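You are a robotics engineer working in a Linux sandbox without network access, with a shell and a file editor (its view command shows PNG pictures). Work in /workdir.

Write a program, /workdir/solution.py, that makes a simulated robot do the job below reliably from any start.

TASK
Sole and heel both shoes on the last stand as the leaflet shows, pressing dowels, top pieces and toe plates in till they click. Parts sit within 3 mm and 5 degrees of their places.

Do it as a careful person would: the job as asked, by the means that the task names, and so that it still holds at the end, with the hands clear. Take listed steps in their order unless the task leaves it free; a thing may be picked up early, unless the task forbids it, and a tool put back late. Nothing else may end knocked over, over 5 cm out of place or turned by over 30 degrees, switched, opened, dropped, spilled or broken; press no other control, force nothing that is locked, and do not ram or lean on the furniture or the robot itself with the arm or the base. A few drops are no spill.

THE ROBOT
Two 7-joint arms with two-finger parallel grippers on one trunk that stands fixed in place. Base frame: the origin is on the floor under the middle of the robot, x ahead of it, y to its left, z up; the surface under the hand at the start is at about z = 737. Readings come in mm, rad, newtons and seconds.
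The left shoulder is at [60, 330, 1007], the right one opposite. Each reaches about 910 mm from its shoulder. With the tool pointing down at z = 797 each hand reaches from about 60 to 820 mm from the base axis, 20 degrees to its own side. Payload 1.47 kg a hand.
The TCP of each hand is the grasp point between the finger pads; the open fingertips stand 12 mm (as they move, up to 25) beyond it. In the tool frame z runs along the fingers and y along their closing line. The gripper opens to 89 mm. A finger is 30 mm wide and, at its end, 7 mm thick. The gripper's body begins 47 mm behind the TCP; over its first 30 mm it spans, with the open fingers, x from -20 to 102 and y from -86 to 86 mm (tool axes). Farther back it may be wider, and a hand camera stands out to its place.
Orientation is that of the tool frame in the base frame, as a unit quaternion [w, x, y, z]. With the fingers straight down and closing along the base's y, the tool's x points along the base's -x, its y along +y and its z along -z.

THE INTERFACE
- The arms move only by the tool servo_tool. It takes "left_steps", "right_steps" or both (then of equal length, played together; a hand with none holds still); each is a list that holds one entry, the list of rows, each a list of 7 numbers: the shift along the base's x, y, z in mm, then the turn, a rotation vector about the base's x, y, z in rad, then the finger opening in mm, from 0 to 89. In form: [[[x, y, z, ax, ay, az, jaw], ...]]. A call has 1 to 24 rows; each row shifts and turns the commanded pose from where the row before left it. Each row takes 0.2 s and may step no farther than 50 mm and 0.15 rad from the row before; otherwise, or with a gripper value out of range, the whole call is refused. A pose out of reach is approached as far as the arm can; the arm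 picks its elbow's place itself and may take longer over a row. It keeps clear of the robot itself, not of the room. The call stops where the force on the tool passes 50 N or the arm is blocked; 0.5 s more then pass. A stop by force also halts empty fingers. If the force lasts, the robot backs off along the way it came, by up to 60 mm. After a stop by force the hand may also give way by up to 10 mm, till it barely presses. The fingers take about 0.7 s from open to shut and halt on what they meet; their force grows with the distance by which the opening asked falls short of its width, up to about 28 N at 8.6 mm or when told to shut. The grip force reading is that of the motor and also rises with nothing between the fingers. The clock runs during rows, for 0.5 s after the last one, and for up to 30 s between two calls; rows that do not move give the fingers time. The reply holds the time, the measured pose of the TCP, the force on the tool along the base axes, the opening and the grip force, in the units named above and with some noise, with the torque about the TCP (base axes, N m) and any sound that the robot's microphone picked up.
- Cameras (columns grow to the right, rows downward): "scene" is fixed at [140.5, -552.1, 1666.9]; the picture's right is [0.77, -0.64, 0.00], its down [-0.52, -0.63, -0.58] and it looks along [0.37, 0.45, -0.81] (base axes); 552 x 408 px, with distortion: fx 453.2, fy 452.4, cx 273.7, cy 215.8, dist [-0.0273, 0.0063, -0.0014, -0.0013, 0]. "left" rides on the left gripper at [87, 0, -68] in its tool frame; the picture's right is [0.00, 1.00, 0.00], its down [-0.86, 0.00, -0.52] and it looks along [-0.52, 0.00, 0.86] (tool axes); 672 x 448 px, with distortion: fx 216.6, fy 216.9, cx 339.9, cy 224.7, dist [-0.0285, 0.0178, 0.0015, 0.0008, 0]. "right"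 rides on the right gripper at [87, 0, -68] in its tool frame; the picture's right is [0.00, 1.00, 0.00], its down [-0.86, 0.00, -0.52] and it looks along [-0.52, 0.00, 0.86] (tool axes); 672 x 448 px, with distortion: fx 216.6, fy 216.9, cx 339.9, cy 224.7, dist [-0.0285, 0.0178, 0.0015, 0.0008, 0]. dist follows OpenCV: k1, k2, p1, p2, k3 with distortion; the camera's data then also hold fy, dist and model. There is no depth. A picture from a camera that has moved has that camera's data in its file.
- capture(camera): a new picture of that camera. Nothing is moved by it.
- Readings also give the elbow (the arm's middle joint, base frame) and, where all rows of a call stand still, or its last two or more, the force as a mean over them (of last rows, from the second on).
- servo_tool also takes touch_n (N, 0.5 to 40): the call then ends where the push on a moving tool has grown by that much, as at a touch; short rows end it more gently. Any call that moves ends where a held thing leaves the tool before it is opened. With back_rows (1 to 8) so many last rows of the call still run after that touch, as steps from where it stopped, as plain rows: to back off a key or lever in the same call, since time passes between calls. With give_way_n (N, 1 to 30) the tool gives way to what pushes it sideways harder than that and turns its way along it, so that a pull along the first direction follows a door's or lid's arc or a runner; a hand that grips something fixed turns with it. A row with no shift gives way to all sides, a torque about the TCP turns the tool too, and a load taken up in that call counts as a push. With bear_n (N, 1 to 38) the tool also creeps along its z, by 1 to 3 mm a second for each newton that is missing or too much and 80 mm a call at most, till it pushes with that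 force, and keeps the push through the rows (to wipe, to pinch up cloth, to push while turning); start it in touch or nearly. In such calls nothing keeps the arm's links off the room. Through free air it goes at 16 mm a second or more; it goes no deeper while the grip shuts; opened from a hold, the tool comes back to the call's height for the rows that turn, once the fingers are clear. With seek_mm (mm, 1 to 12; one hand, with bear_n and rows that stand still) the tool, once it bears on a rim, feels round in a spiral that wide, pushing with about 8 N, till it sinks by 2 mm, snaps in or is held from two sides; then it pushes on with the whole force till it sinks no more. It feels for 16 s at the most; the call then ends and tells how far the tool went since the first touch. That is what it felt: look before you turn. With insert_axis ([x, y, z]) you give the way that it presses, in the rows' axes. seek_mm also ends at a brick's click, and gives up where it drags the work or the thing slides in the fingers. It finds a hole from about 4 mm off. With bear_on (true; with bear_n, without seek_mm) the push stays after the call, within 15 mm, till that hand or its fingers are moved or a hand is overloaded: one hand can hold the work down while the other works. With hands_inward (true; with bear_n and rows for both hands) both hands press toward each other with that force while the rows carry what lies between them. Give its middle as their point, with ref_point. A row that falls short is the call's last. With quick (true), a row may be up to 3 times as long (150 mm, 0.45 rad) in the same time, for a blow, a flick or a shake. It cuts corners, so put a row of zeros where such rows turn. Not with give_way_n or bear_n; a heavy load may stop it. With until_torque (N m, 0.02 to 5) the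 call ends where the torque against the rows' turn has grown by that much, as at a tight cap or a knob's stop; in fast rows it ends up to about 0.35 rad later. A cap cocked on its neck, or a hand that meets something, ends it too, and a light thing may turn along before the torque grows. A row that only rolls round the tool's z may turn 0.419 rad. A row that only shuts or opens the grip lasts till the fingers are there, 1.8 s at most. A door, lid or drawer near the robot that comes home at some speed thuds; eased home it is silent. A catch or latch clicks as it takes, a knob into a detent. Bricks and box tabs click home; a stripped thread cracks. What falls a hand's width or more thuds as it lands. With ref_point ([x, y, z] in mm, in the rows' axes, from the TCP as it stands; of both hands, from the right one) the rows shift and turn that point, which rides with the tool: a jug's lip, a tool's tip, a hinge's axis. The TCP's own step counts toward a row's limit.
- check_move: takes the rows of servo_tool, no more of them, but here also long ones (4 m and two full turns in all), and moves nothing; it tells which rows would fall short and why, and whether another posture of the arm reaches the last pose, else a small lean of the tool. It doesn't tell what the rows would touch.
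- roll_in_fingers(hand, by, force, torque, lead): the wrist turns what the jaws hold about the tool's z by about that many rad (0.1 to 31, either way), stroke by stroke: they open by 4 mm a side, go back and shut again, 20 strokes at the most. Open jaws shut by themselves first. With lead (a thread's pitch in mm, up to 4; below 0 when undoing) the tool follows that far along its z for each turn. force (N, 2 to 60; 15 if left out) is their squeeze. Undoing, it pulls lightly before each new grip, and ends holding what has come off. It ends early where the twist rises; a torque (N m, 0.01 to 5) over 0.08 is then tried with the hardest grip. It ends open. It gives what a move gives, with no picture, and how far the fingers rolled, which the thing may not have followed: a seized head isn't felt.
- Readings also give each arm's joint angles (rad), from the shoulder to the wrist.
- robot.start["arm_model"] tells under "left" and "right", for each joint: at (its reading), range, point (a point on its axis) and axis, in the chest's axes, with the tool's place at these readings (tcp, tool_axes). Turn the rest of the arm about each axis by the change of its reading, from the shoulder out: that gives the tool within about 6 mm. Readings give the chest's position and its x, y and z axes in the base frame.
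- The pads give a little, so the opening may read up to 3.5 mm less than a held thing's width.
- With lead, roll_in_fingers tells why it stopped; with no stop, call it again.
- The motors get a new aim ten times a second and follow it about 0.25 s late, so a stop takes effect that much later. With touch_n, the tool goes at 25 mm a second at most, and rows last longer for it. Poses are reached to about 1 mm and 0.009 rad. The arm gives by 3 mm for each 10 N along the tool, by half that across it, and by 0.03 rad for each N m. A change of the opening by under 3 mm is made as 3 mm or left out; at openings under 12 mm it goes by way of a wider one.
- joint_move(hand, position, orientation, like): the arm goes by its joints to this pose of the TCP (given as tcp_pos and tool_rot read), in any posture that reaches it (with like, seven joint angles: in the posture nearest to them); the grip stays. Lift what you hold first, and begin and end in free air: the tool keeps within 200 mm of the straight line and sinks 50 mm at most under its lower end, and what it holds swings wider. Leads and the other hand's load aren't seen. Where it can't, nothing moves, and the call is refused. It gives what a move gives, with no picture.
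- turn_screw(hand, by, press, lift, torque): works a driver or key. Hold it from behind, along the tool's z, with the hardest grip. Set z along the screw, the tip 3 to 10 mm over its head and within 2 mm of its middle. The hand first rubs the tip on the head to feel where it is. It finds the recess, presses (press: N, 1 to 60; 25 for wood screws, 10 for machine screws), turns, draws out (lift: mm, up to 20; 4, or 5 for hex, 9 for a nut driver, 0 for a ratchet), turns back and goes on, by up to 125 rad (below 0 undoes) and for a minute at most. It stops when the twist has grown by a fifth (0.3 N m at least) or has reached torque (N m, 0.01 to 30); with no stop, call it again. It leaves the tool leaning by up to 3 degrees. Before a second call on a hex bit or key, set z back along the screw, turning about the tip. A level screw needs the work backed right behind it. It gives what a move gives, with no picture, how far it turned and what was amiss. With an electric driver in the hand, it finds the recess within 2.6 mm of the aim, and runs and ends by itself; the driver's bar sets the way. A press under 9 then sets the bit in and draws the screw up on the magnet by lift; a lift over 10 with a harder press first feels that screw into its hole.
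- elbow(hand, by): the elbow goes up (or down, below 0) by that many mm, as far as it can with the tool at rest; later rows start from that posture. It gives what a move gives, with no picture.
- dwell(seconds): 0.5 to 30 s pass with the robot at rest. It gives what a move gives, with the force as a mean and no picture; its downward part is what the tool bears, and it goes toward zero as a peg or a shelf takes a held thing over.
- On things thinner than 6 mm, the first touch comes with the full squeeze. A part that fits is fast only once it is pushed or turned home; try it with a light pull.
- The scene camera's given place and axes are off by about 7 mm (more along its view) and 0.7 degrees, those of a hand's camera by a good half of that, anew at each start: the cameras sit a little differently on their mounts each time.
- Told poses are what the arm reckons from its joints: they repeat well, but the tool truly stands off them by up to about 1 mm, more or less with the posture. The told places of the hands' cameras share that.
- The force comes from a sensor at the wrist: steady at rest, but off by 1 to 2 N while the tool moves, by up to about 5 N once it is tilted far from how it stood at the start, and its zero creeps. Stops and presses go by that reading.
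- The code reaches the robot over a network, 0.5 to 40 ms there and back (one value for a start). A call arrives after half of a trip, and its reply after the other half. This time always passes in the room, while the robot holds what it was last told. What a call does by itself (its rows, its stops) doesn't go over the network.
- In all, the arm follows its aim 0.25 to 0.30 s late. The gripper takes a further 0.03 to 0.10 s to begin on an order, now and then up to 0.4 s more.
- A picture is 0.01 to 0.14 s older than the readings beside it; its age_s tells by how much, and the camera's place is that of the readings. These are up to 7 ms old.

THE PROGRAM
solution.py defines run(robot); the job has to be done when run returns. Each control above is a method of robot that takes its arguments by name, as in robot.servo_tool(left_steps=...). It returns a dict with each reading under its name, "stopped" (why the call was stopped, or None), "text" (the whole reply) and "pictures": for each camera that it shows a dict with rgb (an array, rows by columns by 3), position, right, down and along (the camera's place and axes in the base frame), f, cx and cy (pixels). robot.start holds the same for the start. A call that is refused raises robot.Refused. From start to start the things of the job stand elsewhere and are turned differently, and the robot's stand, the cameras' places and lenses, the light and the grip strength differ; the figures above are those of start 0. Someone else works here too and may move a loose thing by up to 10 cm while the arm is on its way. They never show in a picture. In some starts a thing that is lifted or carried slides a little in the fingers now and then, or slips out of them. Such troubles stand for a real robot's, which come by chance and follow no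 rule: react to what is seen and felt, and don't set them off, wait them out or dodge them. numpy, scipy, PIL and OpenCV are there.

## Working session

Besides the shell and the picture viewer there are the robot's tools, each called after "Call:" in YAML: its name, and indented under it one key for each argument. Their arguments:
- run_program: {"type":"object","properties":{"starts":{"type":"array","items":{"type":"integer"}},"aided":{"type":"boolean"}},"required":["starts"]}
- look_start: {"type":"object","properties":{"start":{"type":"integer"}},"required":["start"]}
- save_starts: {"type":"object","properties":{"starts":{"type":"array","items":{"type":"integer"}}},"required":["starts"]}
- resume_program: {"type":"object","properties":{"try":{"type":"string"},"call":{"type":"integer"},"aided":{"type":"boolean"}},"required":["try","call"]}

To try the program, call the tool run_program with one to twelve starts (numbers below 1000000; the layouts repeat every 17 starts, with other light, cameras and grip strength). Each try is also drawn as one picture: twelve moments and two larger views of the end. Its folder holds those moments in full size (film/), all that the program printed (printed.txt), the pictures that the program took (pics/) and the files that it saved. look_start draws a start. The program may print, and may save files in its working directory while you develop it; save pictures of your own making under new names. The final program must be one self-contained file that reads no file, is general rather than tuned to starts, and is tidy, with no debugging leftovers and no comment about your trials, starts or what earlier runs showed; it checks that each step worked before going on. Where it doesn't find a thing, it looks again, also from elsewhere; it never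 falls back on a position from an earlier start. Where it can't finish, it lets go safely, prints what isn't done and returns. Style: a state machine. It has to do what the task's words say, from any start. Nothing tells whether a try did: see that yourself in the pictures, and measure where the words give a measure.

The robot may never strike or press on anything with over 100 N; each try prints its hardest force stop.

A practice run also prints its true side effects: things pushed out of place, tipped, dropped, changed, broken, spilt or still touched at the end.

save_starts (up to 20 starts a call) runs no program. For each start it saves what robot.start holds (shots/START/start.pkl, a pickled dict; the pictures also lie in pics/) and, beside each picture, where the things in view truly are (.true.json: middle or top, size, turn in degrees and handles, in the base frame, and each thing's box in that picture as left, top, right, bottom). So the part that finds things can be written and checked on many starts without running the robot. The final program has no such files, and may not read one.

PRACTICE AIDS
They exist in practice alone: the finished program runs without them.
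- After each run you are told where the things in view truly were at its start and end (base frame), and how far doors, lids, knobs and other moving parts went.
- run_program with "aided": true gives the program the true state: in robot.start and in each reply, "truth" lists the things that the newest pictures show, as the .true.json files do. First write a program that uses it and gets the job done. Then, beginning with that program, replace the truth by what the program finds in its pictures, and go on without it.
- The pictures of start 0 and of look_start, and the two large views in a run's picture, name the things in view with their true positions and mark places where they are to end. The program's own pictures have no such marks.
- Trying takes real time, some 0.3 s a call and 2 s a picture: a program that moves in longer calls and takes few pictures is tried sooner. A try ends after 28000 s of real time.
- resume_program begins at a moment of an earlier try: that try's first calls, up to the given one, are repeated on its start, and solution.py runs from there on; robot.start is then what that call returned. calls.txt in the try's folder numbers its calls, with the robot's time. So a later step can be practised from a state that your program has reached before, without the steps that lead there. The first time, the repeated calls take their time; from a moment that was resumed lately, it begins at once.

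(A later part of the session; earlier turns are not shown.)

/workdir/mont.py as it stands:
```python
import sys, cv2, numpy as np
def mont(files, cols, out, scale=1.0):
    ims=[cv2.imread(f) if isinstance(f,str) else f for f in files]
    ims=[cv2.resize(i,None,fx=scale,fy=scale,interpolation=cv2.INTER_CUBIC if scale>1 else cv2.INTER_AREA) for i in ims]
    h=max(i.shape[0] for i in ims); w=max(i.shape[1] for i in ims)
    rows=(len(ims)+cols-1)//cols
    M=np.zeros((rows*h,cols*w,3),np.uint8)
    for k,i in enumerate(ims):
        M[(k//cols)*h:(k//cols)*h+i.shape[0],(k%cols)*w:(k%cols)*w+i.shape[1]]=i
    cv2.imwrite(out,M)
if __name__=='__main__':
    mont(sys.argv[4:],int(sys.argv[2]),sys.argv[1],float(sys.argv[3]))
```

```bash
cd /workdir && sed -n '1172,1240p' runs/071_start137/log.txt | grep -v "^  fit" | cut -c1-200; grep -n "locate toe" runs/071_start137/log.txt; grep -n "^== \|>>>\|locate" runs/071_start143/log.txt | awk '/find \[13\]/{f=1} /find \[14\]/{f=0} f' | grep -v "== find" | cut -c1-150 | head -90
```

```text
== plan [19] toe plate left call 522 real 1335
   #523 t1105 r 24 [-148.06 -419.82   92.58] j0  -> [381.2, -405.5, 1020.6] F [-0.4, 0.5, 0.0] o 0.0 g 23.0 q567 [-14. -29.   1. 135.  -0.  74. -22.] E0/2/364  {'stops so far': '3, the hardest at 60 N
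   #524 t1106 r 3 [-12.34 -34.98   7.72] j0  -> [369.5, -440.4, 1029.0] F [-0.2, 0.4, 0.1] o 0.0 g 22.7 q567 [-17. -30.  -2. 134.  -1.  75. -19.] E-1/6/369  {'stops so far': '3, the hardest at 60 N'}
== approach [19] toe plate left call 524 real 1341
  plan left cost 77 w40.0 (False, 0, 16, 0) pick [483.75 286.88 788.67] yaw 7.2 tilt 164.0 put [517.03 155.27 916.81] yaw 2.9 tilt 164.0
   #525 t1109 l 13 [  78.21 -101.57 -173.54] j53  -> [448.4, 336.9, 853.4] F [0.6, -0.4, -0.5] o 53.2 g 0.1 q567 [ -7.   6.   5. 128.   1.  62.   5.] E-1/3/397  {'stops so far': '3, the hardest at 60 
   view 90 left
   #527 t1111 l 7 [ 40.74 -49.32 -46.04] j53  -> [489.9, 288.1, 807.3] F [0.3, -0.6, -0.4] o 53.2 g 0.0 q567 [ -3.  18.   7. 120.   1.  57.  10.] E-3/11/430  {'stops so far': '3, the hardest at 60 N'}
   view 91 left
== grasp [19] toe plate left call 528 real 1346
   #529 t1113 l 6 [ -6.03  -1.09 -18.96] j53 {'touch_n': 5} -> [483.4, 286.8, 788.6] F [0.4, -0.4, -0.3] o 53.2 g 0.0 q567 [ -3.  19.   7. 122.   1.  54.  10.] E-3/11/421  {'stops so far': '3, the har
   #530 t1116 l 8 [0. 0. 0.] j28  -> [483.5, 286.8, 788.8] F [0.5, -0.6, -0.1] o 40.0 g 26.5 q567 [ -3.  19.   7. 122.   1.  54.  10.] E-3/11/422  {'stops so far': '3, the hardest at 60 N'}
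   #531 t1117 l 5 [-0.07 -0.   30.43] j28  -> [483.1, 286.5, 818.9] F [0.3, -0.7, -0.7] o 40.0 g 27.1 q567 [ -3.  16.   8. 122.   2.  58.  10.] E-2/10/425  {'stops so far': '3, the hardest at 60 N'}
== carry [19] toe plate left call 531 real 1351
   #532 t1120 l 16 [  33.78 -130.39  120.45] j28  -> [495.1, 241.8, 938.7] F [0.3, -0.4, -0.3] o 27.6 g 0.0 q567 [ -0.   9.  10. 109.   3.  78.  14.] E-2/7/477 stopped in row 8 (left hand): the held t
>>> Setback: stopped in row 8 (left hand): the held thing left the tool; the commanded pose is now the measured one
== recover [19] toe plate left call 532 real 1353
   #533 t1122 l 8 [0. 0. 0.] j53  -> [495.3, 241.7, 938.8] F [0.2, -0.6, -0.3] o 52.8 g 0.1 q567 [ -0.   9.  10. 109.   3.  78.  14.] E-2/7/477  {'stops so far': '3, the hardest at 60 N'}
   #534 t1123 l 4 [ 0.  0. 22.] j53  -> [495.2, 241.9, 960.7] F [0.3, -0.6, -0.6] o 52.8 g 0.0 q567 [ -0.   8.  10. 106.   3.  81.  14.] E-2/6/486  {'stops so far': '3, the hardest at 60 N'}
== find [19] toe plate left call 534 real 1356
== search [19] toe plate left call 534 real 1356
   #535 t1126 l 10 [-38.97  10.02  -6.3 ] j89 {'touch_n': 10} -> [455.4, 251.6, 953.9] F [0.0, -0.5, -0.3] o 88.8 g 0.0 q567 [  5. -27.   8. 153.  -2.  30. -22.] E4/19/277  {'stops so far': '3, the ha
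   view 92 left
   #537 t1128 l 9 [-0.22  5.39 -1.  ] j89  -> [455.7, 257.6, 953.3] F [0.2, -0.6, -0.1] o 88.8 g 0.1 q567 [  5. -27.   3. 154.  19.  31.  -1.] E1/7/274  {'stops so far': '3, the hardest at 60 N'}
   view 93 left
  locate toe plate v[92, 93] 1.2s
== find [19] toe plate left call 538 real 1362
== search [19] toe plate left call 538 real 1362
   #539 t1134 l 15 [ 41.52   9.15 -89.84] j89  -> [498.1, 266.8, 863.8] F [0.3, -0.9, -0.2] o 88.8 g 0.1 q567 [  16.    1.  -12.  135.   17.   41. -100.] E0/2/365  {'stops so far': '3, the hardest at 
   view 94 left
   #541 t1137 l 12 [-36.26  21.99 -15.6 ] j89  -> [462.1, 289.2, 847.6] F [0.2, -0.9, -0.2] o 88.8 g 0.0 q567 [ 15.  -8. -15. 153.  60.  26. -77.] E-2/10/278  {'stops so far': '3, the hardest at 60 N'
   view 95 left
  locate toe plate v[94, 95] 1.7s
== find [19] toe plate left call 542 real 1370
== search [19] toe plate left call 542 real 1370
   #543 t1143 l 19 [  9.15 -25.92 -10.  ] j89  -> [471.4, 262.7, 838.7] F [0.2, -0.6, -0.1] o 88.8 g 0.0 q567 [ -4.  -2.  16. 146. -20.  29.  91.] E1/3/314  {'stops so far': '3, the hardest at 60 N'}
   view 96 left
   #545 t1149 l 24 [16.89 44.33 25.  ] j89  -> [489.6, 307.0, 863.4] F [0.2, -0.9, -0.2] o 88.8 g 0.1 q567 [ -1.  -0.   1. 137.  12.  41. -74.] E-0/1/357  {'stops so far': '3, the hardest at 60 N'}
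   #546 t1151 l 7 [  3.07   8.06 -25.19] j89  -> [492.2, 314.6, 838.4] F [0.3, -0.9, -0.3] o 88.8 g 0.1 q567 [  -2.    4.    0.  136.   18.   40. -106.] E-0/1/360  {'stops so far': '3, the hardest at 
   view 97 left
  locate toe plate v[96, 97] 1.4s [426.32 201.79 750.27] yaw -82.9 tilt 115.1
== find [19] toe plate left call 547 real 1382
== plan [19] toe plate left call 547 real 1382
>>> Setback: there is no way to take the toe plate
== recover [19] toe plate left call 547 real 1403
== find [19] toe plate left call 547 real 1403
65:  locate toe plate v[7, 8] 1.2s [489.31 287.58 767.3 ] yaw 7.2 tilt 0.0
111:  locate toe plate v[13, 14] 7.5s [ 360.86 -416.22  758.26] yaw -152.8 tilt 0.0
1208:  locate toe plate v[92, 93] 1.2s
1221:  locate toe plate v[94, 95] 1.7s
1235:  locate toe plate v[96, 97] 1.4s [426.32 201.79 750.27] yaw -82.9 tilt 115.1
1252:  locate toe plate v[98, 99] 0.8s
1267:  locate toe plate v[100, 101] 2.2s
1280:  locate toe plate v[102, 103] 10.5s
1294:  locate toe plate v[104, 105] 2.5s [426.58 201.86 749.93] yaw -81.8 tilt 115.8
1310:  locate toe plate v[106, 107] 11.6s
1323:  locate toe plate v[108, 109] 10.5s
1336:  locate toe plate v[110, 111] 10.4s
1347:  locate toe plate v[112, 113] 8.0s
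1358:  locate toe plate v[114, 115] 8.8s
1369:  locate toe plate v[116, 117] 9.4s
1388:  locate toe plate v[118, 119] 2.0s [425.38 202.22 751.46] yaw -167.1 tilt 89.8
1408:  locate toe plate v[120, 121] 1.1s
1423:  locate toe plate v[122, 123] 0.0s
1440:  locate toe plate v[124, 125] 0.8s
1454:  locate toe plate v[126, 127] 0.6s
1470:  locate toe plate v[128, 129] 0.0s
1527:  locate toe plate v[130, 131] 0.9s
1560:  locate toe plate v[132, 133] 0.0s
1583:  locate toe plate v[134, 135] 0.0s
1607:  locate toe plate v[136, 137] 0.8s
1663:  locate toe plate v[138, 139] 0.0s
1685:  locate toe plate v[140, 141] 2.2s
1700:  locate toe plate v[142, 143] 1.2s
1714:  locate toe plate v[144, 145] 2.1s
1728:  locate toe plate v[146, 147] 0.2s
1746:  locate toe plate v[148, 149] 1.6s [425.28 203.35 751.98] yaw -167.8 tilt 89.8
1766:  locate toe plate v[150, 151] 0.8s
1787:  locate toe plate v[152, 153] 0.0s
1809:  locate toe plate v[154, 155] 1.9s
1823:  locate toe plate v[156, 157] 2.1s
1837:  locate toe plate v[158, 159] 1.5s [529.43  27.02 890.79] yaw 3.2 tilt 0.0
1901:  locate toe plate v[160, 161] 2.0s
1950:  locate toe plate v[162, 163] 0.0s
1969:  locate toe plate v[164, 165] 0.0s
1983:  locate toe plate v[166, 167] 0.9s
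2003:  locate toe plate v[168, 169] 0.6s
2018:  locate toe plate v[170, 171] 2.0s
2033:  locate toe plate v[172, 173] 1.6s [528.56  28.29 891.66] yaw 3.6 tilt 0.0
2060:  locate toe plate v[174, 175] 1.6s
2077:  locate toe plate v[176, 177] 0.0s
1514:== plan [13] pale lift right call 742 real 1671
1516:== approach [13] pale lift right call 743 real 1722
1518:>>> HOLD r 351 0 (0, 0, 0, 0) via slide
1522:>>> Setback: the pale lift is not where it was
1523:== recover [13] pale lift right call 745 real 1726
1525:== search [13] pale lift right call 745 real 1726
1536:  locate pale lift v[126, 127] 2.1s
1538:== search [13] pale lift right call 749 real 1732
1551:  locate pale lift v[128, 129] 2.0s
1553:== search [13] pale lift right call 753 real 1740
1567:  locate pale lift v[130, 131] 2.1s
1569:== search [13] pale lift right call 758 real 1753
1583:  locate pale lift v[132, 133] 2.2s
1585:== search [13] pale lift right call 763 real 1766
1601:  locate pale lift v[134, 135] 2.1s
1603:== search [13] pale lift right call 772 real 1782
1616:  locate pale lift v[136, 137] 2.1s
1618:== search [13] pale lift right call 778 real 1795
1631:  locate pale lift v[138, 139] 2.1s
1633:== search [13] pale lift right call 784 real 1810
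1647:  locate pale lift v[140, 141] 2.1s
1649:== search [13] pale lift right call 790 real 1824
1693:  locate pale lift v[142, 143] 2.1s
1695:== search [13] pale lift right call 826 real 1854
1734:  locate pale lift v[144, 145] 2.2s
1736:== search [13] pale lift right call 856 real 1880
1761:  locate pale lift v[146, 147] 2.1s
1763:== search [13] pale lift right call 874 real 1899
1787:  locate pale lift v[148, 149] 2.0s
1789:== search [13] pale lift right call 891 real 1917
1826:  locate pale lift v[150, 151] 2.0s
1828:== search [13] pale lift right call 919 real 1946
1842:  locate pale lift v[152, 153] 2.0s [ 531.51 -276.45  753.02] yaw 0.3 tilt 0.0
1844:== plan [13] pale lift right call 924 real 1956
1850:== approach [13] pale lift right call 929 real 1964
1859:== grasp [13] pale lift right call 933 real 1969
1865:== carry [13] pale lift right call 938 real 1980
1867:== align [13] pale lift right call 939 real 1987
1880:== insert [13] pale lift right call 940 real 1988
1885:>>> short pale lift 0.2
1886:== release [13] pale lift right call 944 real 1999
1889:== inspect [13] pale lift right call 946 real 2004
1895:>>> seen 0.84 [0.28 0.11 0.66] [-0.13  0.   -0.12]
1896:== press [13] pale lift right call 947 real 2005
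1899:>>> before 0.2
1901:== next_step [13] pale lift right call 950 real 2014
```

```bash
cd /workdir && ls runs/071_start137/pics | grep png | sort -n | awk -F_ '$1>540 && $1<680' | tr '\n' ' '
```

```text
547_right.png 550_right.png 557_right.png 566_right.png 568_right.png 579_left.png 581_left.png 589_left.png 591_left.png 593_left.png 595_left.png 597_left.png 600_left.png 603_left.png 605_left.png 608_right.png 611_right.png 613_right.png 615_right.png 618_left.png 620_left.png 624_right.png 626_right.png 628_right.png 630_right.png 632_right.png 634_right.png 636_right.png 638_right.png 641_right.png 643_right.png 645_right.png 647_right.png 653_left.png 655_left.png 659_right.png 661_right.png 664_left.png 667_left.png 670_right.png 675_right.png 678_left.png 
```

```bash
cd /workdir && f=$(ls runs/071_start137/pics | grep png | grep -v "^000" | sort -n); g(){ echo runs/071_start137/pics/$(echo "$f" | sed -n ${1}p); }; python3 mont.py v/m137.png 2 1 $(g 96) $(g 97) $(g 104) $(g 118); grep -n "^== \|>>>\|locate" runs/071_start143/log.txt | awk '/find \[12\]/{f=1} /find \[13\]/{f=0} f' | grep -v "== find\|== search" | cut -c1-150 | head -70; grep -n "locate pale" runs/071_start143/log.txt | head -4;  sed -n '1514,1523p' runs/071_start143/log.txt | cut -c1-200
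```

```text
1173:  locate pale lift v[95, 96] 2.4s
1194:  locate pale lift v[97, 98] 2.5s
1216:  locate pale lift v[99, 100] 2.7s
1234:  locate pale lift v[101, 102] 2.3s
1249:  locate pale lift v[103, 104] 2.2s
1264:  locate pale lift v[105, 106] 2.6s [593.88 268.97 754.82] yaw -3.7 tilt 0.0
1281:  locate pale lift v[107, 108] 2.4s
1321:  locate pale lift v[109, 110] 2.1s
1353:  locate pale lift v[111, 112] 1.9s
1380:  locate pale lift v[113, 114] 2.3s [593.82 269.21 754.02] yaw -3.6 tilt 0.0
1406:  locate pale lift v[115, 116] 2.1s
1441:  locate pale lift v[117, 118] 2.0s
1457:  locate pale lift v[119, 120] 2.0s [ 530.99 -277.19  746.65] yaw 0.0 tilt 179.4
1459:== plan [12] pale lift left call 721 real 1629
1460:== approach [12] pale lift left call 721 real 1629
1470:== grasp [12] pale lift left call 726 real 1637
1474:== carry [12] pale lift left call 729 real 1642
1476:== align [12] pale lift left call 730 real 1648
1486:>>> slid [-0.12 -0.02 -1.23] [ 0.   -1.19 -0.08]
1490:== insert [12] pale lift left call 731 real 1649
1496:>>> short pale lift -0.4
1497:== release [12] pale lift left call 736 real 1658
1500:== inspect [12] pale lift left call 738 real 1663
1506:>>> seen 0.93 [ 0.06 -0.7   0.57] [ 0.15  0.01 -0.46]
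1507:== press [12] pale lift left call 739 real 1664
1510:>>> before -0.0
1512:== next_step [12] pale lift left call 742 real 1671
49:  locate pale lift v[7, 8] 2.2s [594.31 269.06 753.83] yaw -3.6 tilt 0.0
99:  locate pale lift v[13, 14] 0.9s
126:  locate pale lift v[15, 16] 2.0s
366:  locate pale lift v[33, 34] 2.7s
== plan [13] pale lift right call 742 real 1671
   #743 t1558 l 21 [  2.5 371.1 118.5] j46  -> [369.8, 441.6, 1026.6] F [1.0, 0.0, 0.4] o 46.4 g 0.2 q567 [-21. -29.   1. 134.   1.  75. -20.] E1/3/368  
== approach [13] pale lift right call 743 real 1722
  plan right cost 351 w0.0 (False, 0, 0, 0) pick [ 495.33 -290.88  773.38] yaw 43.2 tilt 160.0 put [ 535.33 -290.88  773.38] yaw 43.2 tilt 160.0
>>> HOLD r 351 0 (0, 0, 0, 0) via slide
   #744 t1561 r 15 [ 132.3    63.06 -225.22] j13  -> [501.2, -375.8, 800.6] F [1.8, -0.8, -0.5] o 12.8 g 0.0 q567 [ 12.  16. -26. 129.  37.  48. -86.] E8/35/391  
   view 125 right
  fit pale lift v[125] q0.33 s1.00 [ 531.82 -276.43  746.56] yaw 0.3 tilt 179.4 d [ 0.83  0.82 -0.08] [-0.05 -0.03  0.27]
>>> Setback: the pale lift is not where it was
== recover [13] pale lift right call 745 real 1726
```

View /workdir/v/m137.png

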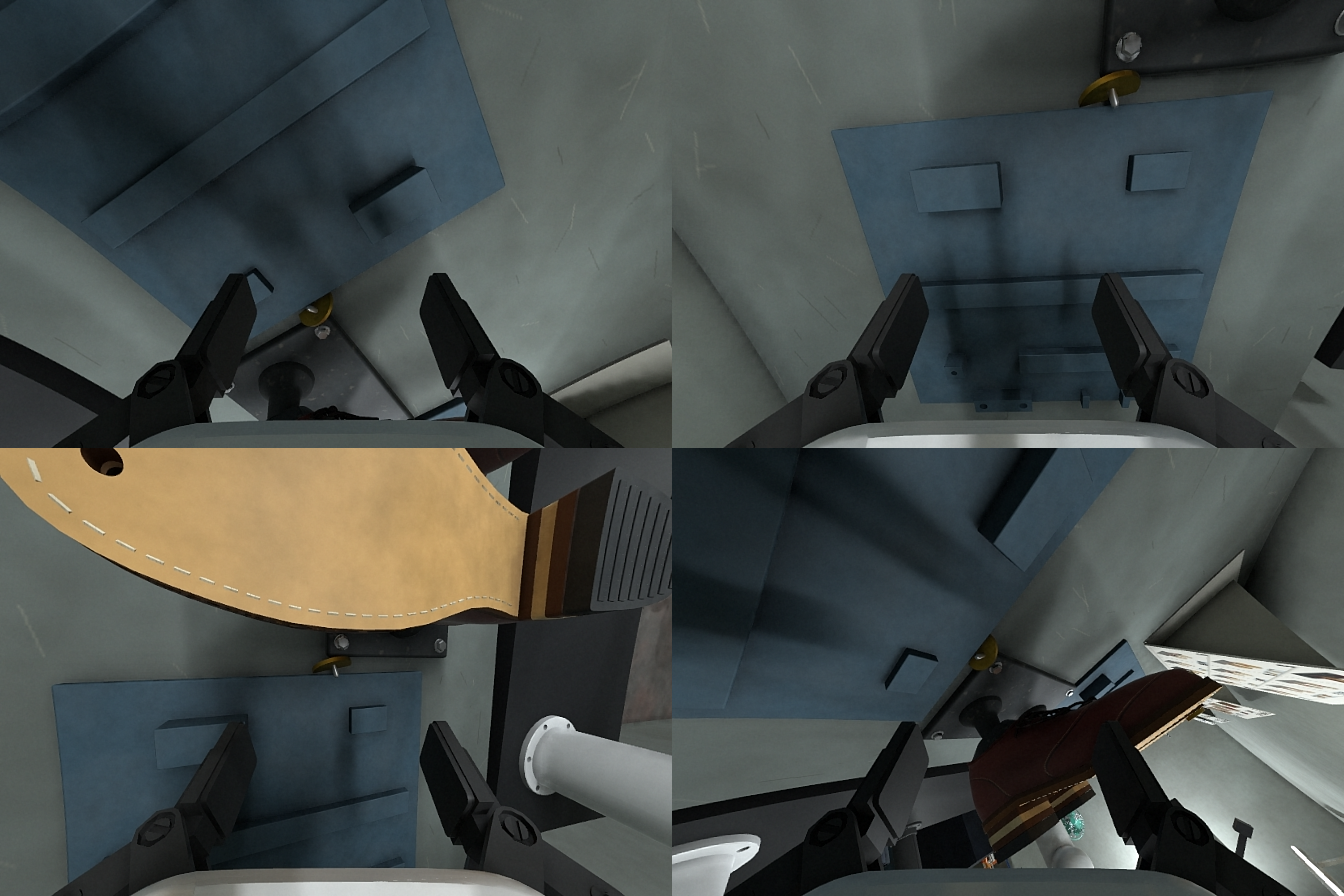

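```bash
cd /workdir && f=$(ls runs/071_start143/pics | grep png | grep -v "^000" | sort -n); g(){ echo runs/071_start143/pics/$(echo "$f" | sed -n ${1}p); }; python3 mont.py v/m143.png 2 1 $(g 13) $(g 14) $(g 125) $(g 126); cat src/c_vision.py
```

```text
# ---------------------------------------------------------------- seeing

Sighting = namedtuple("Sighting", "pose quality seen")
COMPASS = circle(0, 0, 1, 16)
CHANCE = np.random.default_rng(0)


def tone_of(rgb):
    log = np.log(np.maximum(rgb, 0) + 6.0)
    red, green, blue = log[..., 0], log[..., 1], log[..., 2]
    return np.stack([red - blue, 2 * green - red - blue, (red + green + blue) / 3], -1)


def bench_tone(rgb):
    """The tone of the grey-green bench and walls, which fill most of a wide view."""
    tone = tone_of(cv2.blur(rgb, (3, 3))[:380:3, ::3].astype(np.float32)).reshape(-1, 3)
    level = np.median(tone[:, 2])
    grey = (abs(tone[:, 0]) < 0.3) & (tone[:, 1] > 0) & (abs(tone[:, 2] - level) < 0.6)
    return np.median(tone[grey] if grey.any() else tone, 0)


def likeness(tone, colour):
    off = (tone - np.float32(colour.middle)) / np.float32(colour.spread)
    like = 1 / (1 + (off * off).sum(-1) ** 2)
    return np.max([like] + [likeness(tone, sheen) for sheen in colour.sheens], 0)


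def sample(image, uv, method=cv2.INTER_LINEAR):
    uv = np.clip(uv, -50, 2000).astype(np.float32)
    if uv.ndim == 2:
        return cv2.remap(image, uv[None], None, method)[0]
    return cv2.remap(image, uv, None, method)


def tip_reach(opening):
    """How far the fingertips stand beyond the TCP; the fingers swing on 55 mm links."""
    return np.sqrt(55.0 ** 2 - (opening / 2 - 8.94) ** 2) - 29.7


def finger_blocks(opening):
    """Point sets, in the tool's axes, whose hulls cover the gripper in its own camera."""
    half, tip = opening / 2, tip_reach(opening)
    blocks = [grid((-38, 38), (-55, 55), (-78, -90))]
    for side in (-1, 1):
        pad = np.r_[grid((-15, 15), (half, half + 7.5), (tip,)),
                    grid((-15, 15), (half, half + 11), (tip - 18, tip - 40))]
        links = np.r_[grid((-17, 17), (half + 2, half + 16), (tip - 39,)),
                      grid((-17, 17), (half + 40,), (tip - 58,)),
                      grid((-17, 17), (10, 60), (-80,))]
        blocks += [pad * [1, side, 1], links * [1, side, 1]]
    return blocks


class View:
    """A picture from a hand camera; fix is the camera's true pose in its told one."""

    def __init__(self, picture, fix, grey, tool, opening, obstacles=None):
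        self.rgb = np.ascontiguousarray(picture["rgb"], np.float32)
        self.tone = tone_of(cv2.GaussianBlur(self.rgb, (0, 0), 0.7)) - grey
        axes = np.column_stack([picture[k] for k in ("right", "down", "along")])
        self.told = pose_of(Rotation.from_matrix(axes).as_matrix(), picture["position"])
        self.pose = self.told @ fix
        self.focal = np.array([picture["f"], picture.get("fy", picture["f"])])
        self.middle = np.array([picture["cx"], picture["cy"]])
        self.lens = np.array(picture.get("dist", np.zeros(5)), float)
        self.tool, self.obstacles = tool, obstacles
        self.clear = np.ones(self.rgb.shape[:2], np.float32)
        self.hide([apply(tool, block) for block in finger_blocks(opening)])

    def project(self, points):
        local = (points - self.pose[:3, 3]) @ self.pose[:3, :3]
        depth = np.maximum(local[..., 2], 1.0)
        x, y = local[..., 0] / depth, local[..., 1] / depth
        r = np.minimum(x * x + y * y, 5.0)
        k1, k2, p1, p2, k3 = self.lens
        gain = 1 + r * (k1 + r * (k2 + r * k3)) + 2 * np.clip(p1 * y + p2 * x, -0.02, 0.02)
        return np.stack([x * gain + p2 * r, y * gain + p1 * r], -1) * self.focal + self.middle

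    def rays(self, uv):
        plain = (uv - self.middle) / self.focal
        plain = cv2.undistortPoints(plain.reshape(-1, 1, 2), np.eye(3), self.lens).reshape(plain.shape)
        return unit(plain @ self.pose[:3, :2].T + self.pose[:3, 2])

    def shows(self, points):
        """Which of the points are in the picture and hidden by nothing."""
        shown = sample(self.clear, self.project(points)) > 0.9
        return shown & (self.obstacles.free_share(self.pose[:3, 3], points) == 1) if self.obstacles else shown

    def scale(self, point):
        """Pixels to the mm at a point."""
        return self.focal[0] / max((point - self.pose[:3, 3]) @ self.pose[:3, 2], 40.0)

    def hide(self, blocks):
        """Mark as unseen whatever lies behind the hulls of these point sets."""
        for points in blocks:
            points = points[(points - self.pose[:3, 3]) @ self.pose[:3, 2] > 8]
            if len(points) > 2:
                hull = cv2.convexHull(self.project(points).round().astype(np.int32))
                cv2.fillConvexPoly(self.clear, hull, 0)
                cv2.polylines(self.clear, [hull], True, 0, 2)


def find_edges(view, shape, pose, reach):
    """Look along the contour's normals, reach pixels each way, for the edge of the shape.

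    Gives the contour's points, where they were found, their normals, their weights (nought where
    no edge shows) and which of them are in sight.  Where a wall shows, the edge may be its foot.
    """
    points, normal, wall = shape.contour(view, pose)
    at = view.project(apply(pose, points))
    steps = np.arange(-reach - 2, reach + wall.max() + 2.01, 0.5)
    lines = at[:, None] + steps[:, None] * normal[:, None]
    aside = normal[:, None, ::-1] * [0.8, -0.8]
    rgb = sum(sample(view.rgb, lines + k * aside, cv2.INTER_CUBIC) for k in (-1, 0, 1)) / 3
    inner = view.project(apply(pose, shape.inner))
    tones = sample(view.tone, inner)
    own = (likeness(tones, shape.colour) > 0.3) & (sample(view.clear, inner) > 0.9)
    colour = shape.colour
    if isinstance(shape, Sheet) and own.sum() > 8:
        colour = Colour(np.median(tones[own], 0), np.array(colour.spread) * [1, 1, 0.8])
    like = likeness(sample(view.tone, lines), colour)
    slope = norm(rgb[:, 4:] - rgb[:, :-4])
    before, peak, after = slope[:, 1:-3], slope[:, 2:-2], slope[:, 3:-1]
    score = like[:, :-8] * (1 - shape.colour.rarity * like[:, 8:]) * peak / (peak + 20)
    score *= (peak >= before) & (peak >= after) & (peak > 7)
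    steps = steps[4:-4]
    off = np.minimum(abs(steps), abs(steps - wall[:, None])) / reach
    score *= off <= 1
    best = np.arange(len(at)), np.argmax(score * np.exp(-0.7 * off ** 2), 1)
    bend = np.maximum(2 * peak[best] - before[best] - after[best], 1e-3)
    offset = steps[best[1]] + np.clip(0.25 * (after[best] - before[best]) / bend, -0.3, 0.3)
    found = at + offset[:, None] * normal
    in_sight = view.shows(apply(pose, points)) & (sample(view.clear, at + 2 * normal) > 0.9)
    weight = np.clip((score[best] - 0.04) / 0.12, 0, 1) * (sample(view.clear, found) > 0.9)
    weight *= in_sight * np.where(wall > 0.5, 0.4, 1.0)
    down_wall = np.where(wall < 2, 0.5 * (wall > 0), offset > wall / 2)
    return points + np.outer(down_wall, shape.wall(view, pose)), found, normal, weight, in_sight


def edge_slopes(view, points, normal):
    """How fast points move along their normals in the picture as they move in space."""
    at = view.project(points)
    moved = view.project(points + 0.1 * np.eye(3)[:, None])
    return at, 10 * ((moved - at) * normal).sum(2).T


def fit(shape, views, guess, slack, reach=3.0, axes=np.eye(3)):
    """Fit a shape's pose to the edges in the views, starting up to reach mm off.

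    slack tells how far the pose may be from the guess: three shifts and three turns, along the
    columns of axes.  The last view is taken as exact; the others may each be a little off.
    """
    size = 7 + 3 * (len(views) - 1)
    stiffness = 1 / np.r_[slack, 0.25, [0.4] * (size - 7)] ** 2
    state, pose, start = np.zeros(size), guess, shape.centre(guess)
    for share in (1.0, 0.7, 0.45, 0.25, 0.0, 0.0):
        rows, misses, weights, widths, sights = [], [], [], [], []
        for i, view in enumerate(reversed(views)):
            own = slice(4 + 3 * i, 7 + 3 * i)
            placed = shifted(pose, state[own]) if i else pose
            pixels = np.clip(np.round(share * reach * view.scale(start)), 2, 24)
            points, found, normal, weight, in_sight = find_edges(view, shape, placed, pixels)
            points = apply(placed, points)
            at, slopes = edge_slopes(view, points, normal)
            row = np.zeros((len(points), size))
            row[:, :3] = slopes @ axes
            row[:, 3:6] = np.radians(np.cross(points - shape.centre(placed), slopes)) @ axes
            row[:, 6] = 1
            if i:
                row[:, own] = slopes
            rows.append(row)
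            misses.append(((found - at) * normal).sum(1) - state[6])
            weights.append(weight)
            widths.append(np.full(len(points), 0.3 * pixels))
            sights.append(in_sight)
        rows, misses, weights, widths, sights = map(
            np.concatenate, (rows, misses, weights, widths, sights))
        step = np.zeros(size)
        for _ in range(4):
            trust = weights / (1 + ((misses - rows @ step) / widths) ** 2) / np.maximum(widths, 0.8) ** 2
            step = np.linalg.solve(rows.T @ (rows * trust[:, None]) + np.diag(stiffness),
                                   rows.T @ (trust * misses) - stiffness * state)
        state += step
        pose = shifted(turned(pose, axes @ step[3:6], shape.centre(pose)), axes @ step[:3])
    if shape is DOWEL:                    # its spin doesn't show
        pose = shifted(turned(guess, swing(guess[:3, 2], pose[:3, 2]), start), shape.centre(pose) - start)
    hits = np.minimum(weights / 0.3, 1) / (1 + ((misses - rows @ step) / 0.9) ** 4)
    return Sighting(pose, hits.sum() / (sights.sum() + 3), sights.mean())


def surest(sightings):
    """The first of the sightings that is about as good as the best, if there are any."""
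    sightings = list(sightings)
    return next((s for s in sightings if all(s.quality > other.quality - 0.015 for other in sightings)), None)


def fit_held(shape, view, tool, held, bite, squash):
    """A part's pose in the tool's axes: as it was gripped, or else sunk in the fingers, or else slid anyhow."""
    pose = tool @ np.diag([1, squash, 1, 1]) @ held
    axes, level = tool[:3, :3], frame(yaw=yaw_of(tool @ frame(yaw=90)))[:3, :3]
    firm = fit(shape, [view], pose, [0.15, 0.05, 0.15, 0.2, 0.2, 0.6], 1.5, axes)
    sunk = surest(fit(shape, [view], shifted(pose, -depth * UP), [0.1, 0.15, 1.5, 1, 0.2, 0.6], 3, level)
                  for depth in (1, 3, 5))
    slid = surest(fit(shape, [view], shifted(pose, axes @ shift), [4, 0.3, 1.5, 1, 6, 3], 7, axes)
                  for shift in ((0, 0, 0), (0, 0, 3), (-5, 0, 2), (5, 0, 2)))
    if shape.centre(sunk.pose)[2] < shape.centre(pose)[2] - 0.75 * bite:
        sunk = slid
    best = max(sunk.quality, slid.quality)
    seen = firm if firm.quality > best - 0.12 else sunk if sunk.quality > best - 0.06 else slid
    return seen._replace(pose=inverse(tool) @ seen.pose @ inverse(pose) @ tool @ held)


def pin_shows(view, face):
    """Whether a toe plate's grey pin stands on the face that has this pose; None where one can't tell."""
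    pin, brass = (sample(view.tone, view.project(apply(face, points)))[:, 0]
                  for points in (grid((-1.5, 0, 1.5), (-1.5, 0, 1.5), (2,)), grid((-4, 0, 4), (-10, 10), (0,))))
    return pin.min() < 0.65 * np.median(brass) if np.median(brass) > 0.7 else None


def holes_show(view, face):
    """Whether a top piece's two dark holes lie in the face that has this pose."""
    middles = np.concatenate([grid(x + np.arange(-3, 4), np.arange(-3, 4), (0,)) for x in DOWEL_HOLES])
    rings = (middles[:, None] + radius * COMPASS @ np.eye(2, 3) for radius in (2, 7))
    inside, outside = (sample(view.tone, view.project(apply(face, ring)))[..., 2] for ring in rings)
    return (np.percentile(outside, 25, 1) - inside.mean(1)).reshape(2, -1).max(1).min() > 0.18


def way_up(shape, views, pose):
    """The pose, or the same turned over, by the marks that a part has on its underside."""
    face = pose if apply(inverse(pose), views[-1].pose[:3, 3])[2] > 0 else pose @ shape.overturn
    facing = [view for view in views if angle_between(apply(inverse(face), view.pose[:3, 3]), UP) < 60]
    if shape is TOP_PIECE and facing:
        return face @ shape.overturn if any(holes_show(view, face) for view in facing) else face
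    pins = [pin_shows(view, face) for view in facing if shape is TOE_PLATE and tilt_of(face) < 75]
    return face if False in pins else face @ shape.overturn if True in pins else pose


def fit_resting(shape, views, guess, reach):
    """Fit a loose part; it is taken to rest on something level unless the views say otherwise."""
    seen = fit(shape, views, guess, [6, 6, 6, 6, 6, 8], reach)
    tilt, hinge = tilt_of(seen.pose), unit(np.cross(UP, seen.pose[:3, 2]))
    rest = abs(min(shape.rests, key=lambda pitch: tilt_of(seen.pose @ frame(pitch=-pitch))))
    doubt = 0.02 if isinstance(shape, Sheet) else 0.2 if abs(rest - tilt) < 14 else 0.1
    if abs(rest - tilt) < 30:
        resting = fit(shape, views, turned(seen.pose, (rest - tilt) * hinge, shape.centre(seen.pose)),
                      [6, 6, 6, 0.15, 8 if rest % 180 else 0.15, 8], 2,
                      np.column_stack([hinge, np.cross(UP, hinge), UP]))
        if resting.quality > seen.quality - doubt:
            seen = resting
    return seen._replace(pose=way_up(shape, views, seen.pose))


def leaflet_guess(views, level):
    """The pose in which the leaflet, leaning back on the bench, best covers what is white."""
    spots = grid(np.arange(300, 1200, 20), np.arange(-700, 701, 20), (level + 5,))
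    rim, normal = along_loop(LEAFLET.loops[0], 45, 0)
    fields = [cv2.blur((likeness(view.tone, LEAFLET.colour) - 0.3) * view.clear, (7, 7)) for view in views]
    choices = []
    for yaw in range(-70, 71, 5):
        pose, score = frame(yaw=yaw, pitch=LEAFLET_LEAN), 0
        for (view, field), way in itertools.product(zip(views, fields), (-1, 1)):
            points = apply(pose, np.c_[rim + way * 18 * normal, np.zeros(len(rim))])
            score = score - way * sample(field, view.project(spots[:, None] + points)).sum(1)
        choices.append((score.max(), shifted(pose, spots[score.argmax()])))
    return max(choices, key=lambda choice: choice[0])[1]


def sheet_guesses(shape, view, plane, radius, yaws, count):
    """The best places for a sheet's upper face in a plane, within radius of its origin."""
    cell = max(1.0, shape.radius / 40, radius / 130)
    half = int(shape.radius / cell) + 5
    span = int(radius / cell) + half
    y, x = np.mgrid[-span:span + 1, -span:span + 1] * cell
    uv = view.project(apply(plane, np.dstack([x, y, 0 * x])))
    field = sample((likeness(view.tone, shape.colour) - 0.5) * view.clear, uv)
    scores = []
    for yaw in yaws:
        spin = turn_matrix([0, 0, yaw])[:2, :2]
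        mask = np.zeros((2 * half + 1,) * 2, np.uint8)
        for loops, value in ((shape.loops, 1), (shape.holes, 0)):
            for loop in loops:
                corners = ((loop - shape.middle[:2]) @ spin.T / cell + half) * 16
                cv2.fillPoly(mask, [corners.round().astype(np.int32)], value, shift=4)
        ring = cv2.dilate(mask, np.ones((7, 7), np.uint8)) - mask
        band = mask - cv2.erode(mask, None, iterations=int(20 / cell))
        template = np.float32(band / band.sum() - ring / ring.sum())
        scores.append(cv2.matchTemplate(field, template, cv2.TM_CCORR))
    which, score = np.argmax(scores, 0), np.max(scores, 0)
    guesses = []
    while len(guesses) < count and score.max() > 0.12:
        row, column = np.unravel_index(np.argmax(score), score.shape)
        x, y = (np.array([column, row]) - span + half) * cell
        middle = frame(*-shape.middle - shape.thick / 2 * UP)
        guesses.append(plane @ frame(x, y, 0, yaws[which[row, column]]) @ middle)
        cv2.circle(score, (int(column), int(row)), int((10 + shape.radius / 8) / cell), 0, -1)
    return guesses


def patches(shape, view):
    """Where the lines of sight through the patches of the shape's colour and size meet the bench."""
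    mask = np.uint8((likeness(view.tone, shape.colour._replace(sheens=())) > 0.4) & (view.clear > 0))
    _, _, stats, middles = cv2.connectedComponentsWithStats(mask)
    eye, points = view.pose[:3, 3], []
    for area, middle in zip(stats[1:, cv2.CC_STAT_AREA], middles[1:]):
        if area >= 10:
            way = 800 * view.rays(middle)
            share = view.obstacles.free_share(eye, (eye + way)[None])[0]
            if 0.05 < share < 1 and 35 < area / view.scale(eye + share * way) ** 2 < 1500:
                points.append(eye + share * way)
    return points


def solid_spots(shape, views):
    """Where a solid may be: where its patches meet in the two views, or just over the bench."""
    eyes = np.array([view.pose[:3, 3] for view in views])
    points = [patches(shape, view) for view in views]
    spots = []
    for pair in itertools.product(*points):
        rays = unit(np.array(pair) - eyes)
        lengths = np.linalg.lstsq(rays.T * [1, -1], eyes[1] - eyes[0], rcond=None)[0]
        ends = eyes + lengths[:, None] * rays
        if norm(ends[0] - ends[1]) < 6 and 0 < (ends - pair)[:, 2].max() < 50:
            spots.append(ends.mean(0))
    for eye, hits in zip(eyes, points):
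        for point, height in itertools.product(hits, (6, 14)):
            spot = point + (eye - point) * height / max(eye[2] - point[2], 50)
            if all(norm(spot - other) > 4 for other in spots):
                spots.append(spot)
    return spots


def cover(shape, views, pose):
    """How well a solid at this pose covers a patch of its colour, and no more."""
    score = 0.0
    for view in views:
        points, normal, _ = shape.contour(view, pose)
        at = view.project(apply(pose, points))
        inside, outside = likeness(sample(view.tone, np.stack([at - 1.5 * normal, at + 2 * normal])),
                                   shape.colour)
        shown = view.shows(apply(pose, points))
        score += ((inside - outside) * shown).sum() / (shown.sum() + 3)
    return score / len(views)


def solid_guesses(shape, views, spot):
    """The likeliest poses of a solid round a spot, one for each way in which it can rest."""
    choices = [[frame(*spot - sunk * UP) for sunk in (0, 5, 10)] if shape is DOWEL and not pitch else
               [frame(*spot, yaw, pitch) @ frame(*-shape.middle) for yaw in range(0, 360, 15)]
               for pitch in shape.rests if pitch < 180]
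    best = [max(poses, key=lambda pose: cover(shape, views, pose)) for poses in choices]
    return [pose for pose in best if cover(shape, views, pose) > 0.15]


class Traces:
    """The edges in a view that have a shape's colour on one side and that no known thing explains."""

    def __init__(self, shape, view, known, obstacles):
        self.view = view = copy.deepcopy(view)
        eye, size = view.pose[:3, 3], view.clear.shape
        for part in known:
            walls = apply(part.pose, part.shape.walls())
            view.hide(walls[obstacles.free_share(eye, walls[:, 0] + UP) == 1])
        self.clear = cv2.erode(view.clear, None, borderValue=0)
        ways = 800 * view.rays(np.mgrid[1.5:size[1]:4, 1.5:size[0]:4].T)
        shares = [obstacles.free_share(eye, eye + row) for row in ways]
        self.depth = 800 * cv2.resize(np.array(shares), size[::-1], interpolation=cv2.INTER_NEAREST)
        y, x = np.mgrid[-5:6, -5:6]
        like, steps, insides = np.sqrt(likeness(view.tone, shape.colour)), [], []
        for cos, sin in COMPASS:
            across, along = x * cos + y * sin, y * cos - x * sin
            kernel = across * np.exp(-across ** 2 / 1.6 - along ** 2 / 14)
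            steps.append(norm(cv2.filter2D(view.rgb, -1, 2 * kernel / abs(kernel).sum())))
            insides.append(np.roll(like, (round(2 * sin), round(2 * cos)), (0, 1)))
        steps = np.maximum(steps - np.roll(steps, 4, 0) - 2, 0)
        self.edges = insides * steps / (steps + 8) * self.clear
        self.fields = {width: np.array([cv2.GaussianBlur(cv2.dilate(edges, np.ones((width, width))), (0, 0), width / 3)
                                        for edges in self.edges]) for width in (3, 5)}

    def draw(self, count):
        """Some of the edges, by chance: points near where their lines of sight end, and outward ways."""
        weights = self.edges.max(0).ravel().astype(float) ** 4 + 1e-12
        row, column = np.unravel_index(CHANCE.choice(weights.size, count, p=weights / weights.sum()), self.clear.shape)
        ways = self.view.rays(np.c_[column, row])
        outward = self.view.rays(np.c_[column, row] + COMPASS[self.edges[:, row, column].argmax(0)]) - ways
        far = self.depth[row, column] - CHANCE.normal(6, 10, count)
        return self.view.pose[:3, 3] + far[:, None] * ways, unit(outward)

    def support(self, points, normal, width=3):
        """How well the edges bear out contours, given by their points and their normals in the picture."""
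        column, row = self.view.project(points).round().clip(0, np.subtract(self.clear.shape[::-1], 1)).astype(int).T
        way = np.round(np.arctan2(*normal.T[::-1]) * 8 / np.pi).astype(int)
        shown = self.clear[row, column] * (norm(points - self.view.pose[:3, 3]).T < self.depth[row, column] + 14)
        return (self.fields[width][way, row, column] * shown).mean(0) / (0.75 * shown.mean(0) + 0.25)


def traced_guesses(shape, traces, near, radius):
    """The likeliest poses of a part in any attitude: chance guesses, bettered by chance steps."""

    def scores(turns, middles, width):
        points, inner = (loop @ turns.swapaxes(1, 2) + middles[:, None] for loop in (rim, rim - normals))
        total = 0
        for trace in traces:
            at = trace.view.project(points)
            normal = (np.roll(at, 1, 1) - np.roll(at, -1, 1))[..., ::-1] * [1, -1]
            normal *= np.sign(((at - trace.view.project(inner)) * normal).sum(2, keepdims=True))
            facing = abs(((turns @ shape.section[:3, 2]) * unit(middles - trace.view.pose[:3, 3])).sum(1))
            total = total + trace.support(points, normal, width) * np.minimum(facing + 0.4, 1)
        return total

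    rim, normals = shape.skeleton()
    points, outward = (np.concatenate(drawn) for drawn in zip(*(trace.draw(40000) for trace in traces)))
    remoteness = norm((points - near)[:, :2]).clip(radius) + CHANCE.random(len(points))
    chosen = CHANCE.permutation(np.argsort(remoteness)[:20000])
    count = len(chosen)
    pitches = CHANCE.choice(np.intersect1d(shape.rests, (0, 180)), count)
    rests = Rotation.from_euler("yz", np.c_[pitches, CHANCE.uniform(0, 360, count)], degrees=True)
    leans = Rotation.from_rotvec(CHANCE.normal(0, (1, 1, 0), (count, 3))
                                 * CHANCE.choice((0, 0, 0.2, 0.5, 1.2), (count, 1)))
    turns = (leans * rests).as_matrix() @ shape.section[:3, :3].T
    fitting = (outward[chosen, None] @ turns)[:, 0] @ normals.T + CHANCE.uniform(0, 0.05, (count, len(rim)))
    middles = points[chosen] - (turns @ rim[fitting.argmax(1), :, None])[..., 0]
    score = scores(turns, middles, 5)
    for kept, stride, width in [(300, 4, 5), (200, 3, 5), (100, 2, 5),
                                (60, 2, 3), (60, 1.5, 3), (60, 1, 3), (60, 0.6, 3)]:
        best = np.argsort(-score)[:kept].repeat(4200 // kept)
        steps = CHANCE.normal(0, stride, (4200, 7)) * np.tile(np.linspace(0, 1, 4200 // kept), kept)[:, None]
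        turns = Rotation.from_rotvec(steps[:, :3] * [2.5, 2.5, 1] / shape.radius).as_matrix() @ turns[best]
        middles = middles[best] + steps[:, 3:6] + 2 * steps[:, 6:] * unit(middles[best] - traces[0].view.pose[:3, 3])
        score = scores(turns, middles, width)
        best = score.reshape(kept, -1).argmax(1) + np.arange(0, 4200, 4200 // kept)
        turns, middles, score = turns[best], middles[best], score[best]
    guesses = []
    for i in np.argsort(-score):
        guess = pose_of(turns[i], middles[i]) @ frame(*-shape.middle)
        if all(shape.apart(guess, other) > 12 for other in guesses):
            guesses.append(guess)
    return guesses[:5]


def calibrate(edges, fix, stand, touch):
    """The camera's fix and the stand's pose that agree best with all the views of the stand.

    edges are the views, each with the stand's edges as found in it; touch is the heel seat's
    height as felt, or None.
    """

    def unpack(x):
        return fix @ pose_of(turn_matrix(x[3:6]), x[:3]), stand @ frame(*x[6:10])

    def misses(x):
        new_fix, new_stand = unpack(x)
        parts = []
        for (view, (points, found, normal, weight, _)), error in zip(edges, x[10:].reshape(-1, 6)):
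            view.pose = view.told @ new_fix @ pose_of(turn_matrix(error[3:]), error[:3])
            parts.append(((view.project(apply(new_stand, points)) - found) * normal).sum(1) * weight)
        beliefs = np.r_[new_fix[:3, 3] / 7, turn_vector(new_fix) / 0.5,
                        (x[10:].reshape(-1, 6) / [0.3, 0.3, 0.3, 0.1, 0.1, 0.1]).ravel(),
                        0.0 if touch is None else (new_stand[2, 3] - touch) / 0.15]
        return np.concatenate(parts), beliefs

    x = np.zeros(10 + 6 * len(edges))
    for _ in range(5):
        seen, beliefs = misses(x)
        now = np.r_[seen, beliefs]
        slopes = np.stack([np.concatenate(misses(x + 0.01 * e)) - now for e in np.eye(len(x))], 1) * 100
        width = max(0.5, 2 * np.median(abs(seen[seen != 0])))
        trust = np.r_[2 / (1 + (seen / width) ** 2), np.ones(len(beliefs))]
        x -= np.linalg.solve(slopes.T @ (slopes * trust[:, None]), slopes.T @ (trust * now))
    return unpack(x)
```

View /workdir/v/m143.png

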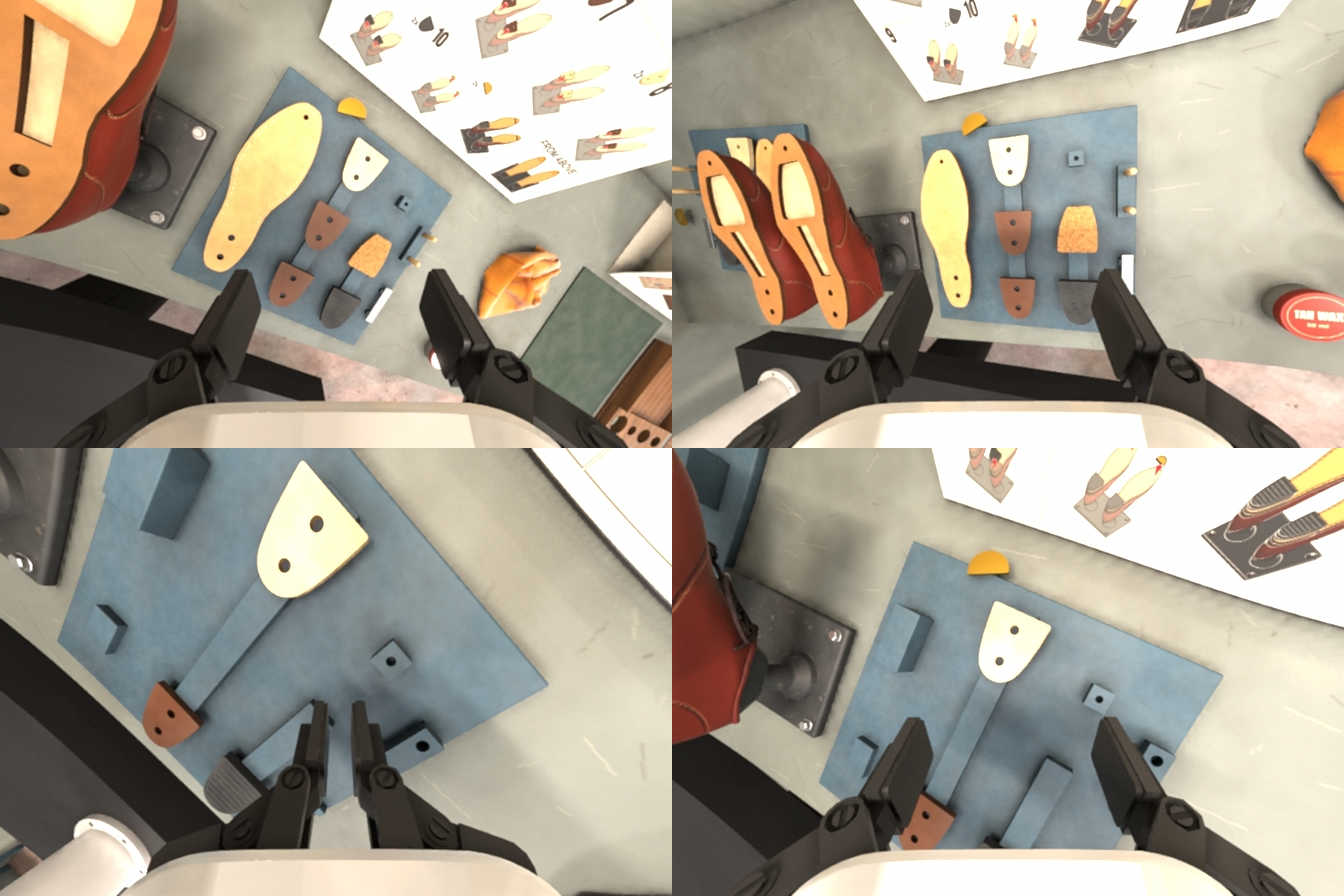

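```bash
cd /workdir; cmp solution.py clean_v14.py; grep -n "Colour\|sheens" src/b_shapes.py | cut -c1-170; grep -n "USUAL_BRIGHTNESS" -B6 -A12 src/d_arm.py | sed -n '20,80p'; grep -n "likeness\|\.tone\b" src/[def]*.py; cat t96.py | head -50
```

```text
35:# Colours are (warmth, greenness, brightness) against the bench's: see tone_of.  The rarity tells
36:# how sure it is that nothing round a thing has its colour; sheens are its colours in glare and shade.
37:Colour = namedtuple("Colour", "middle spread rarity sheens", defaults=[0.6, ()])
212:    return Sheet("shoes", loops, holes, 4.0, Colour((0.78, -0.03, 0.1), (0.2, 0.12, 0.8)),
224:                 Colour((0.63, 0.08, 0.4), (0.15, 0.1, 0.7)), grips, (0, 180), bent=mirror, step=3.0)
231:                 Colour((0.78, 0.07, 0.15), (0.16, 0.1, 0.7)), grips, (0, 180))
241:              Colour((-0.04, -0.07, 0.2), (0.14, 0.09, 1.2)),
245:                  Colour((0.55, -0.2, -0.4), (0.24, 0.11, 0.7)), HEEL_GRIPS)
247:                  Colour((0.36, 0.09, 0.6), (0.15, 0.1, 0.7)), HEEL_GRIPS)
249:                  Colour((-0.03, -0.08, -0.55), (0.13, 0.08, 0.7)), HEEL_GRIPS, (0, 180))
251:              Colour((0.52, 0.06, 0.1), (0.22, 0.13, 0.9)),
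255:BRASS = Colour((1.2, 0.62, 0.1), (0.6, 0.36, 1.5), 1.0,
256:               [Colour((0.5, 0.38, 0.8), (0.25, 0.14, 0.6)), Colour((0.12, 0.05, 1.1), (0.2, 0.2, 0.45)),
257:                Colour((1.35, 0.8, -1.4), (0.6, 0.42, 0.8))])
282:            Colour((-0.3, 0.01, -0.2), (0.13, 0.08, 0.9)), step=10.0)
284:                Colour((0.03, -0.09, 0.85), (0.15, 0.1, 0.4)), step=10.0)
--
87-        self.link, self.side = link, side
88-        start = link.robot.start
89-        self.model, self.chest = start["arm_model"][side], frame(*start["chest position"])
90-        self.shoulder = apply(self.chest, self.model["point"][0])
91-        self.rest = shifted(DOWN, self.shoulder + [310, -110 * MIRROR[side], 20])
92-        rgb = start["pictures"][side]["rgb"]
93:        self.gain = max(USUAL_BRIGHTNESS / np.exp(bench_tone(rgb)[2]), 1.0)
94-        self.grey = bench_tone(self.gain * rgb)
95-        self.jaw = WIDE_OPEN
96-        self.aim = self.tool              # where the rows sent so far have led the tool
97-        self.trail = [self.aim]           # the poses along the last call's rows
98-        self.load = 0                     # how hard the tool was last told to push
99-        self.fix = np.eye(4)
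100-        self.stand = None                 # the stand's pose as this arm reckons it
101-        self.room = None                  # the walls and the bench, once they are known
102-
103-    def reading(self, name):
104-        return np.array(self.link.readings[f"{self.side}_{name}"], float)
105-
from off import *
ST['quiet']=1
for run in ('066_start101','066_start102','053_start65'):
    F=pickle.load(open(rd(run)+'/fits.pkl','rb'))
    job=snap(run); b=job.bench
    for usual in (None,86,100,115):
        V=[view(run,n,usual) for n in (7,8)]
        B=Bench(b.stand)
        import io,contextlib
        with contextlib.redirect_stdout(io.StringIO()): B.note_side('left',V)
        say(run,usual,[(p.shape.name[:4],round(p.q[0],2)) for p in B.loose],list(B.mats))
        if run.endswith('101'):
            pose=[p for k,ns,p in F if ns==[199,200]][-1]
            V=[view(run,n,usual) for n in (199,200)]
            say('    close',round(rawfit(TOP_PIECE,V[:1],pose,[5,5,2,1,1,8],5).quality,2),round(fit_resting(TOP_PIECE,V,pose,3).quality,2), round(tilt_of(fit_resting(TOP_PIECE,V,pose,3).pose)))
```

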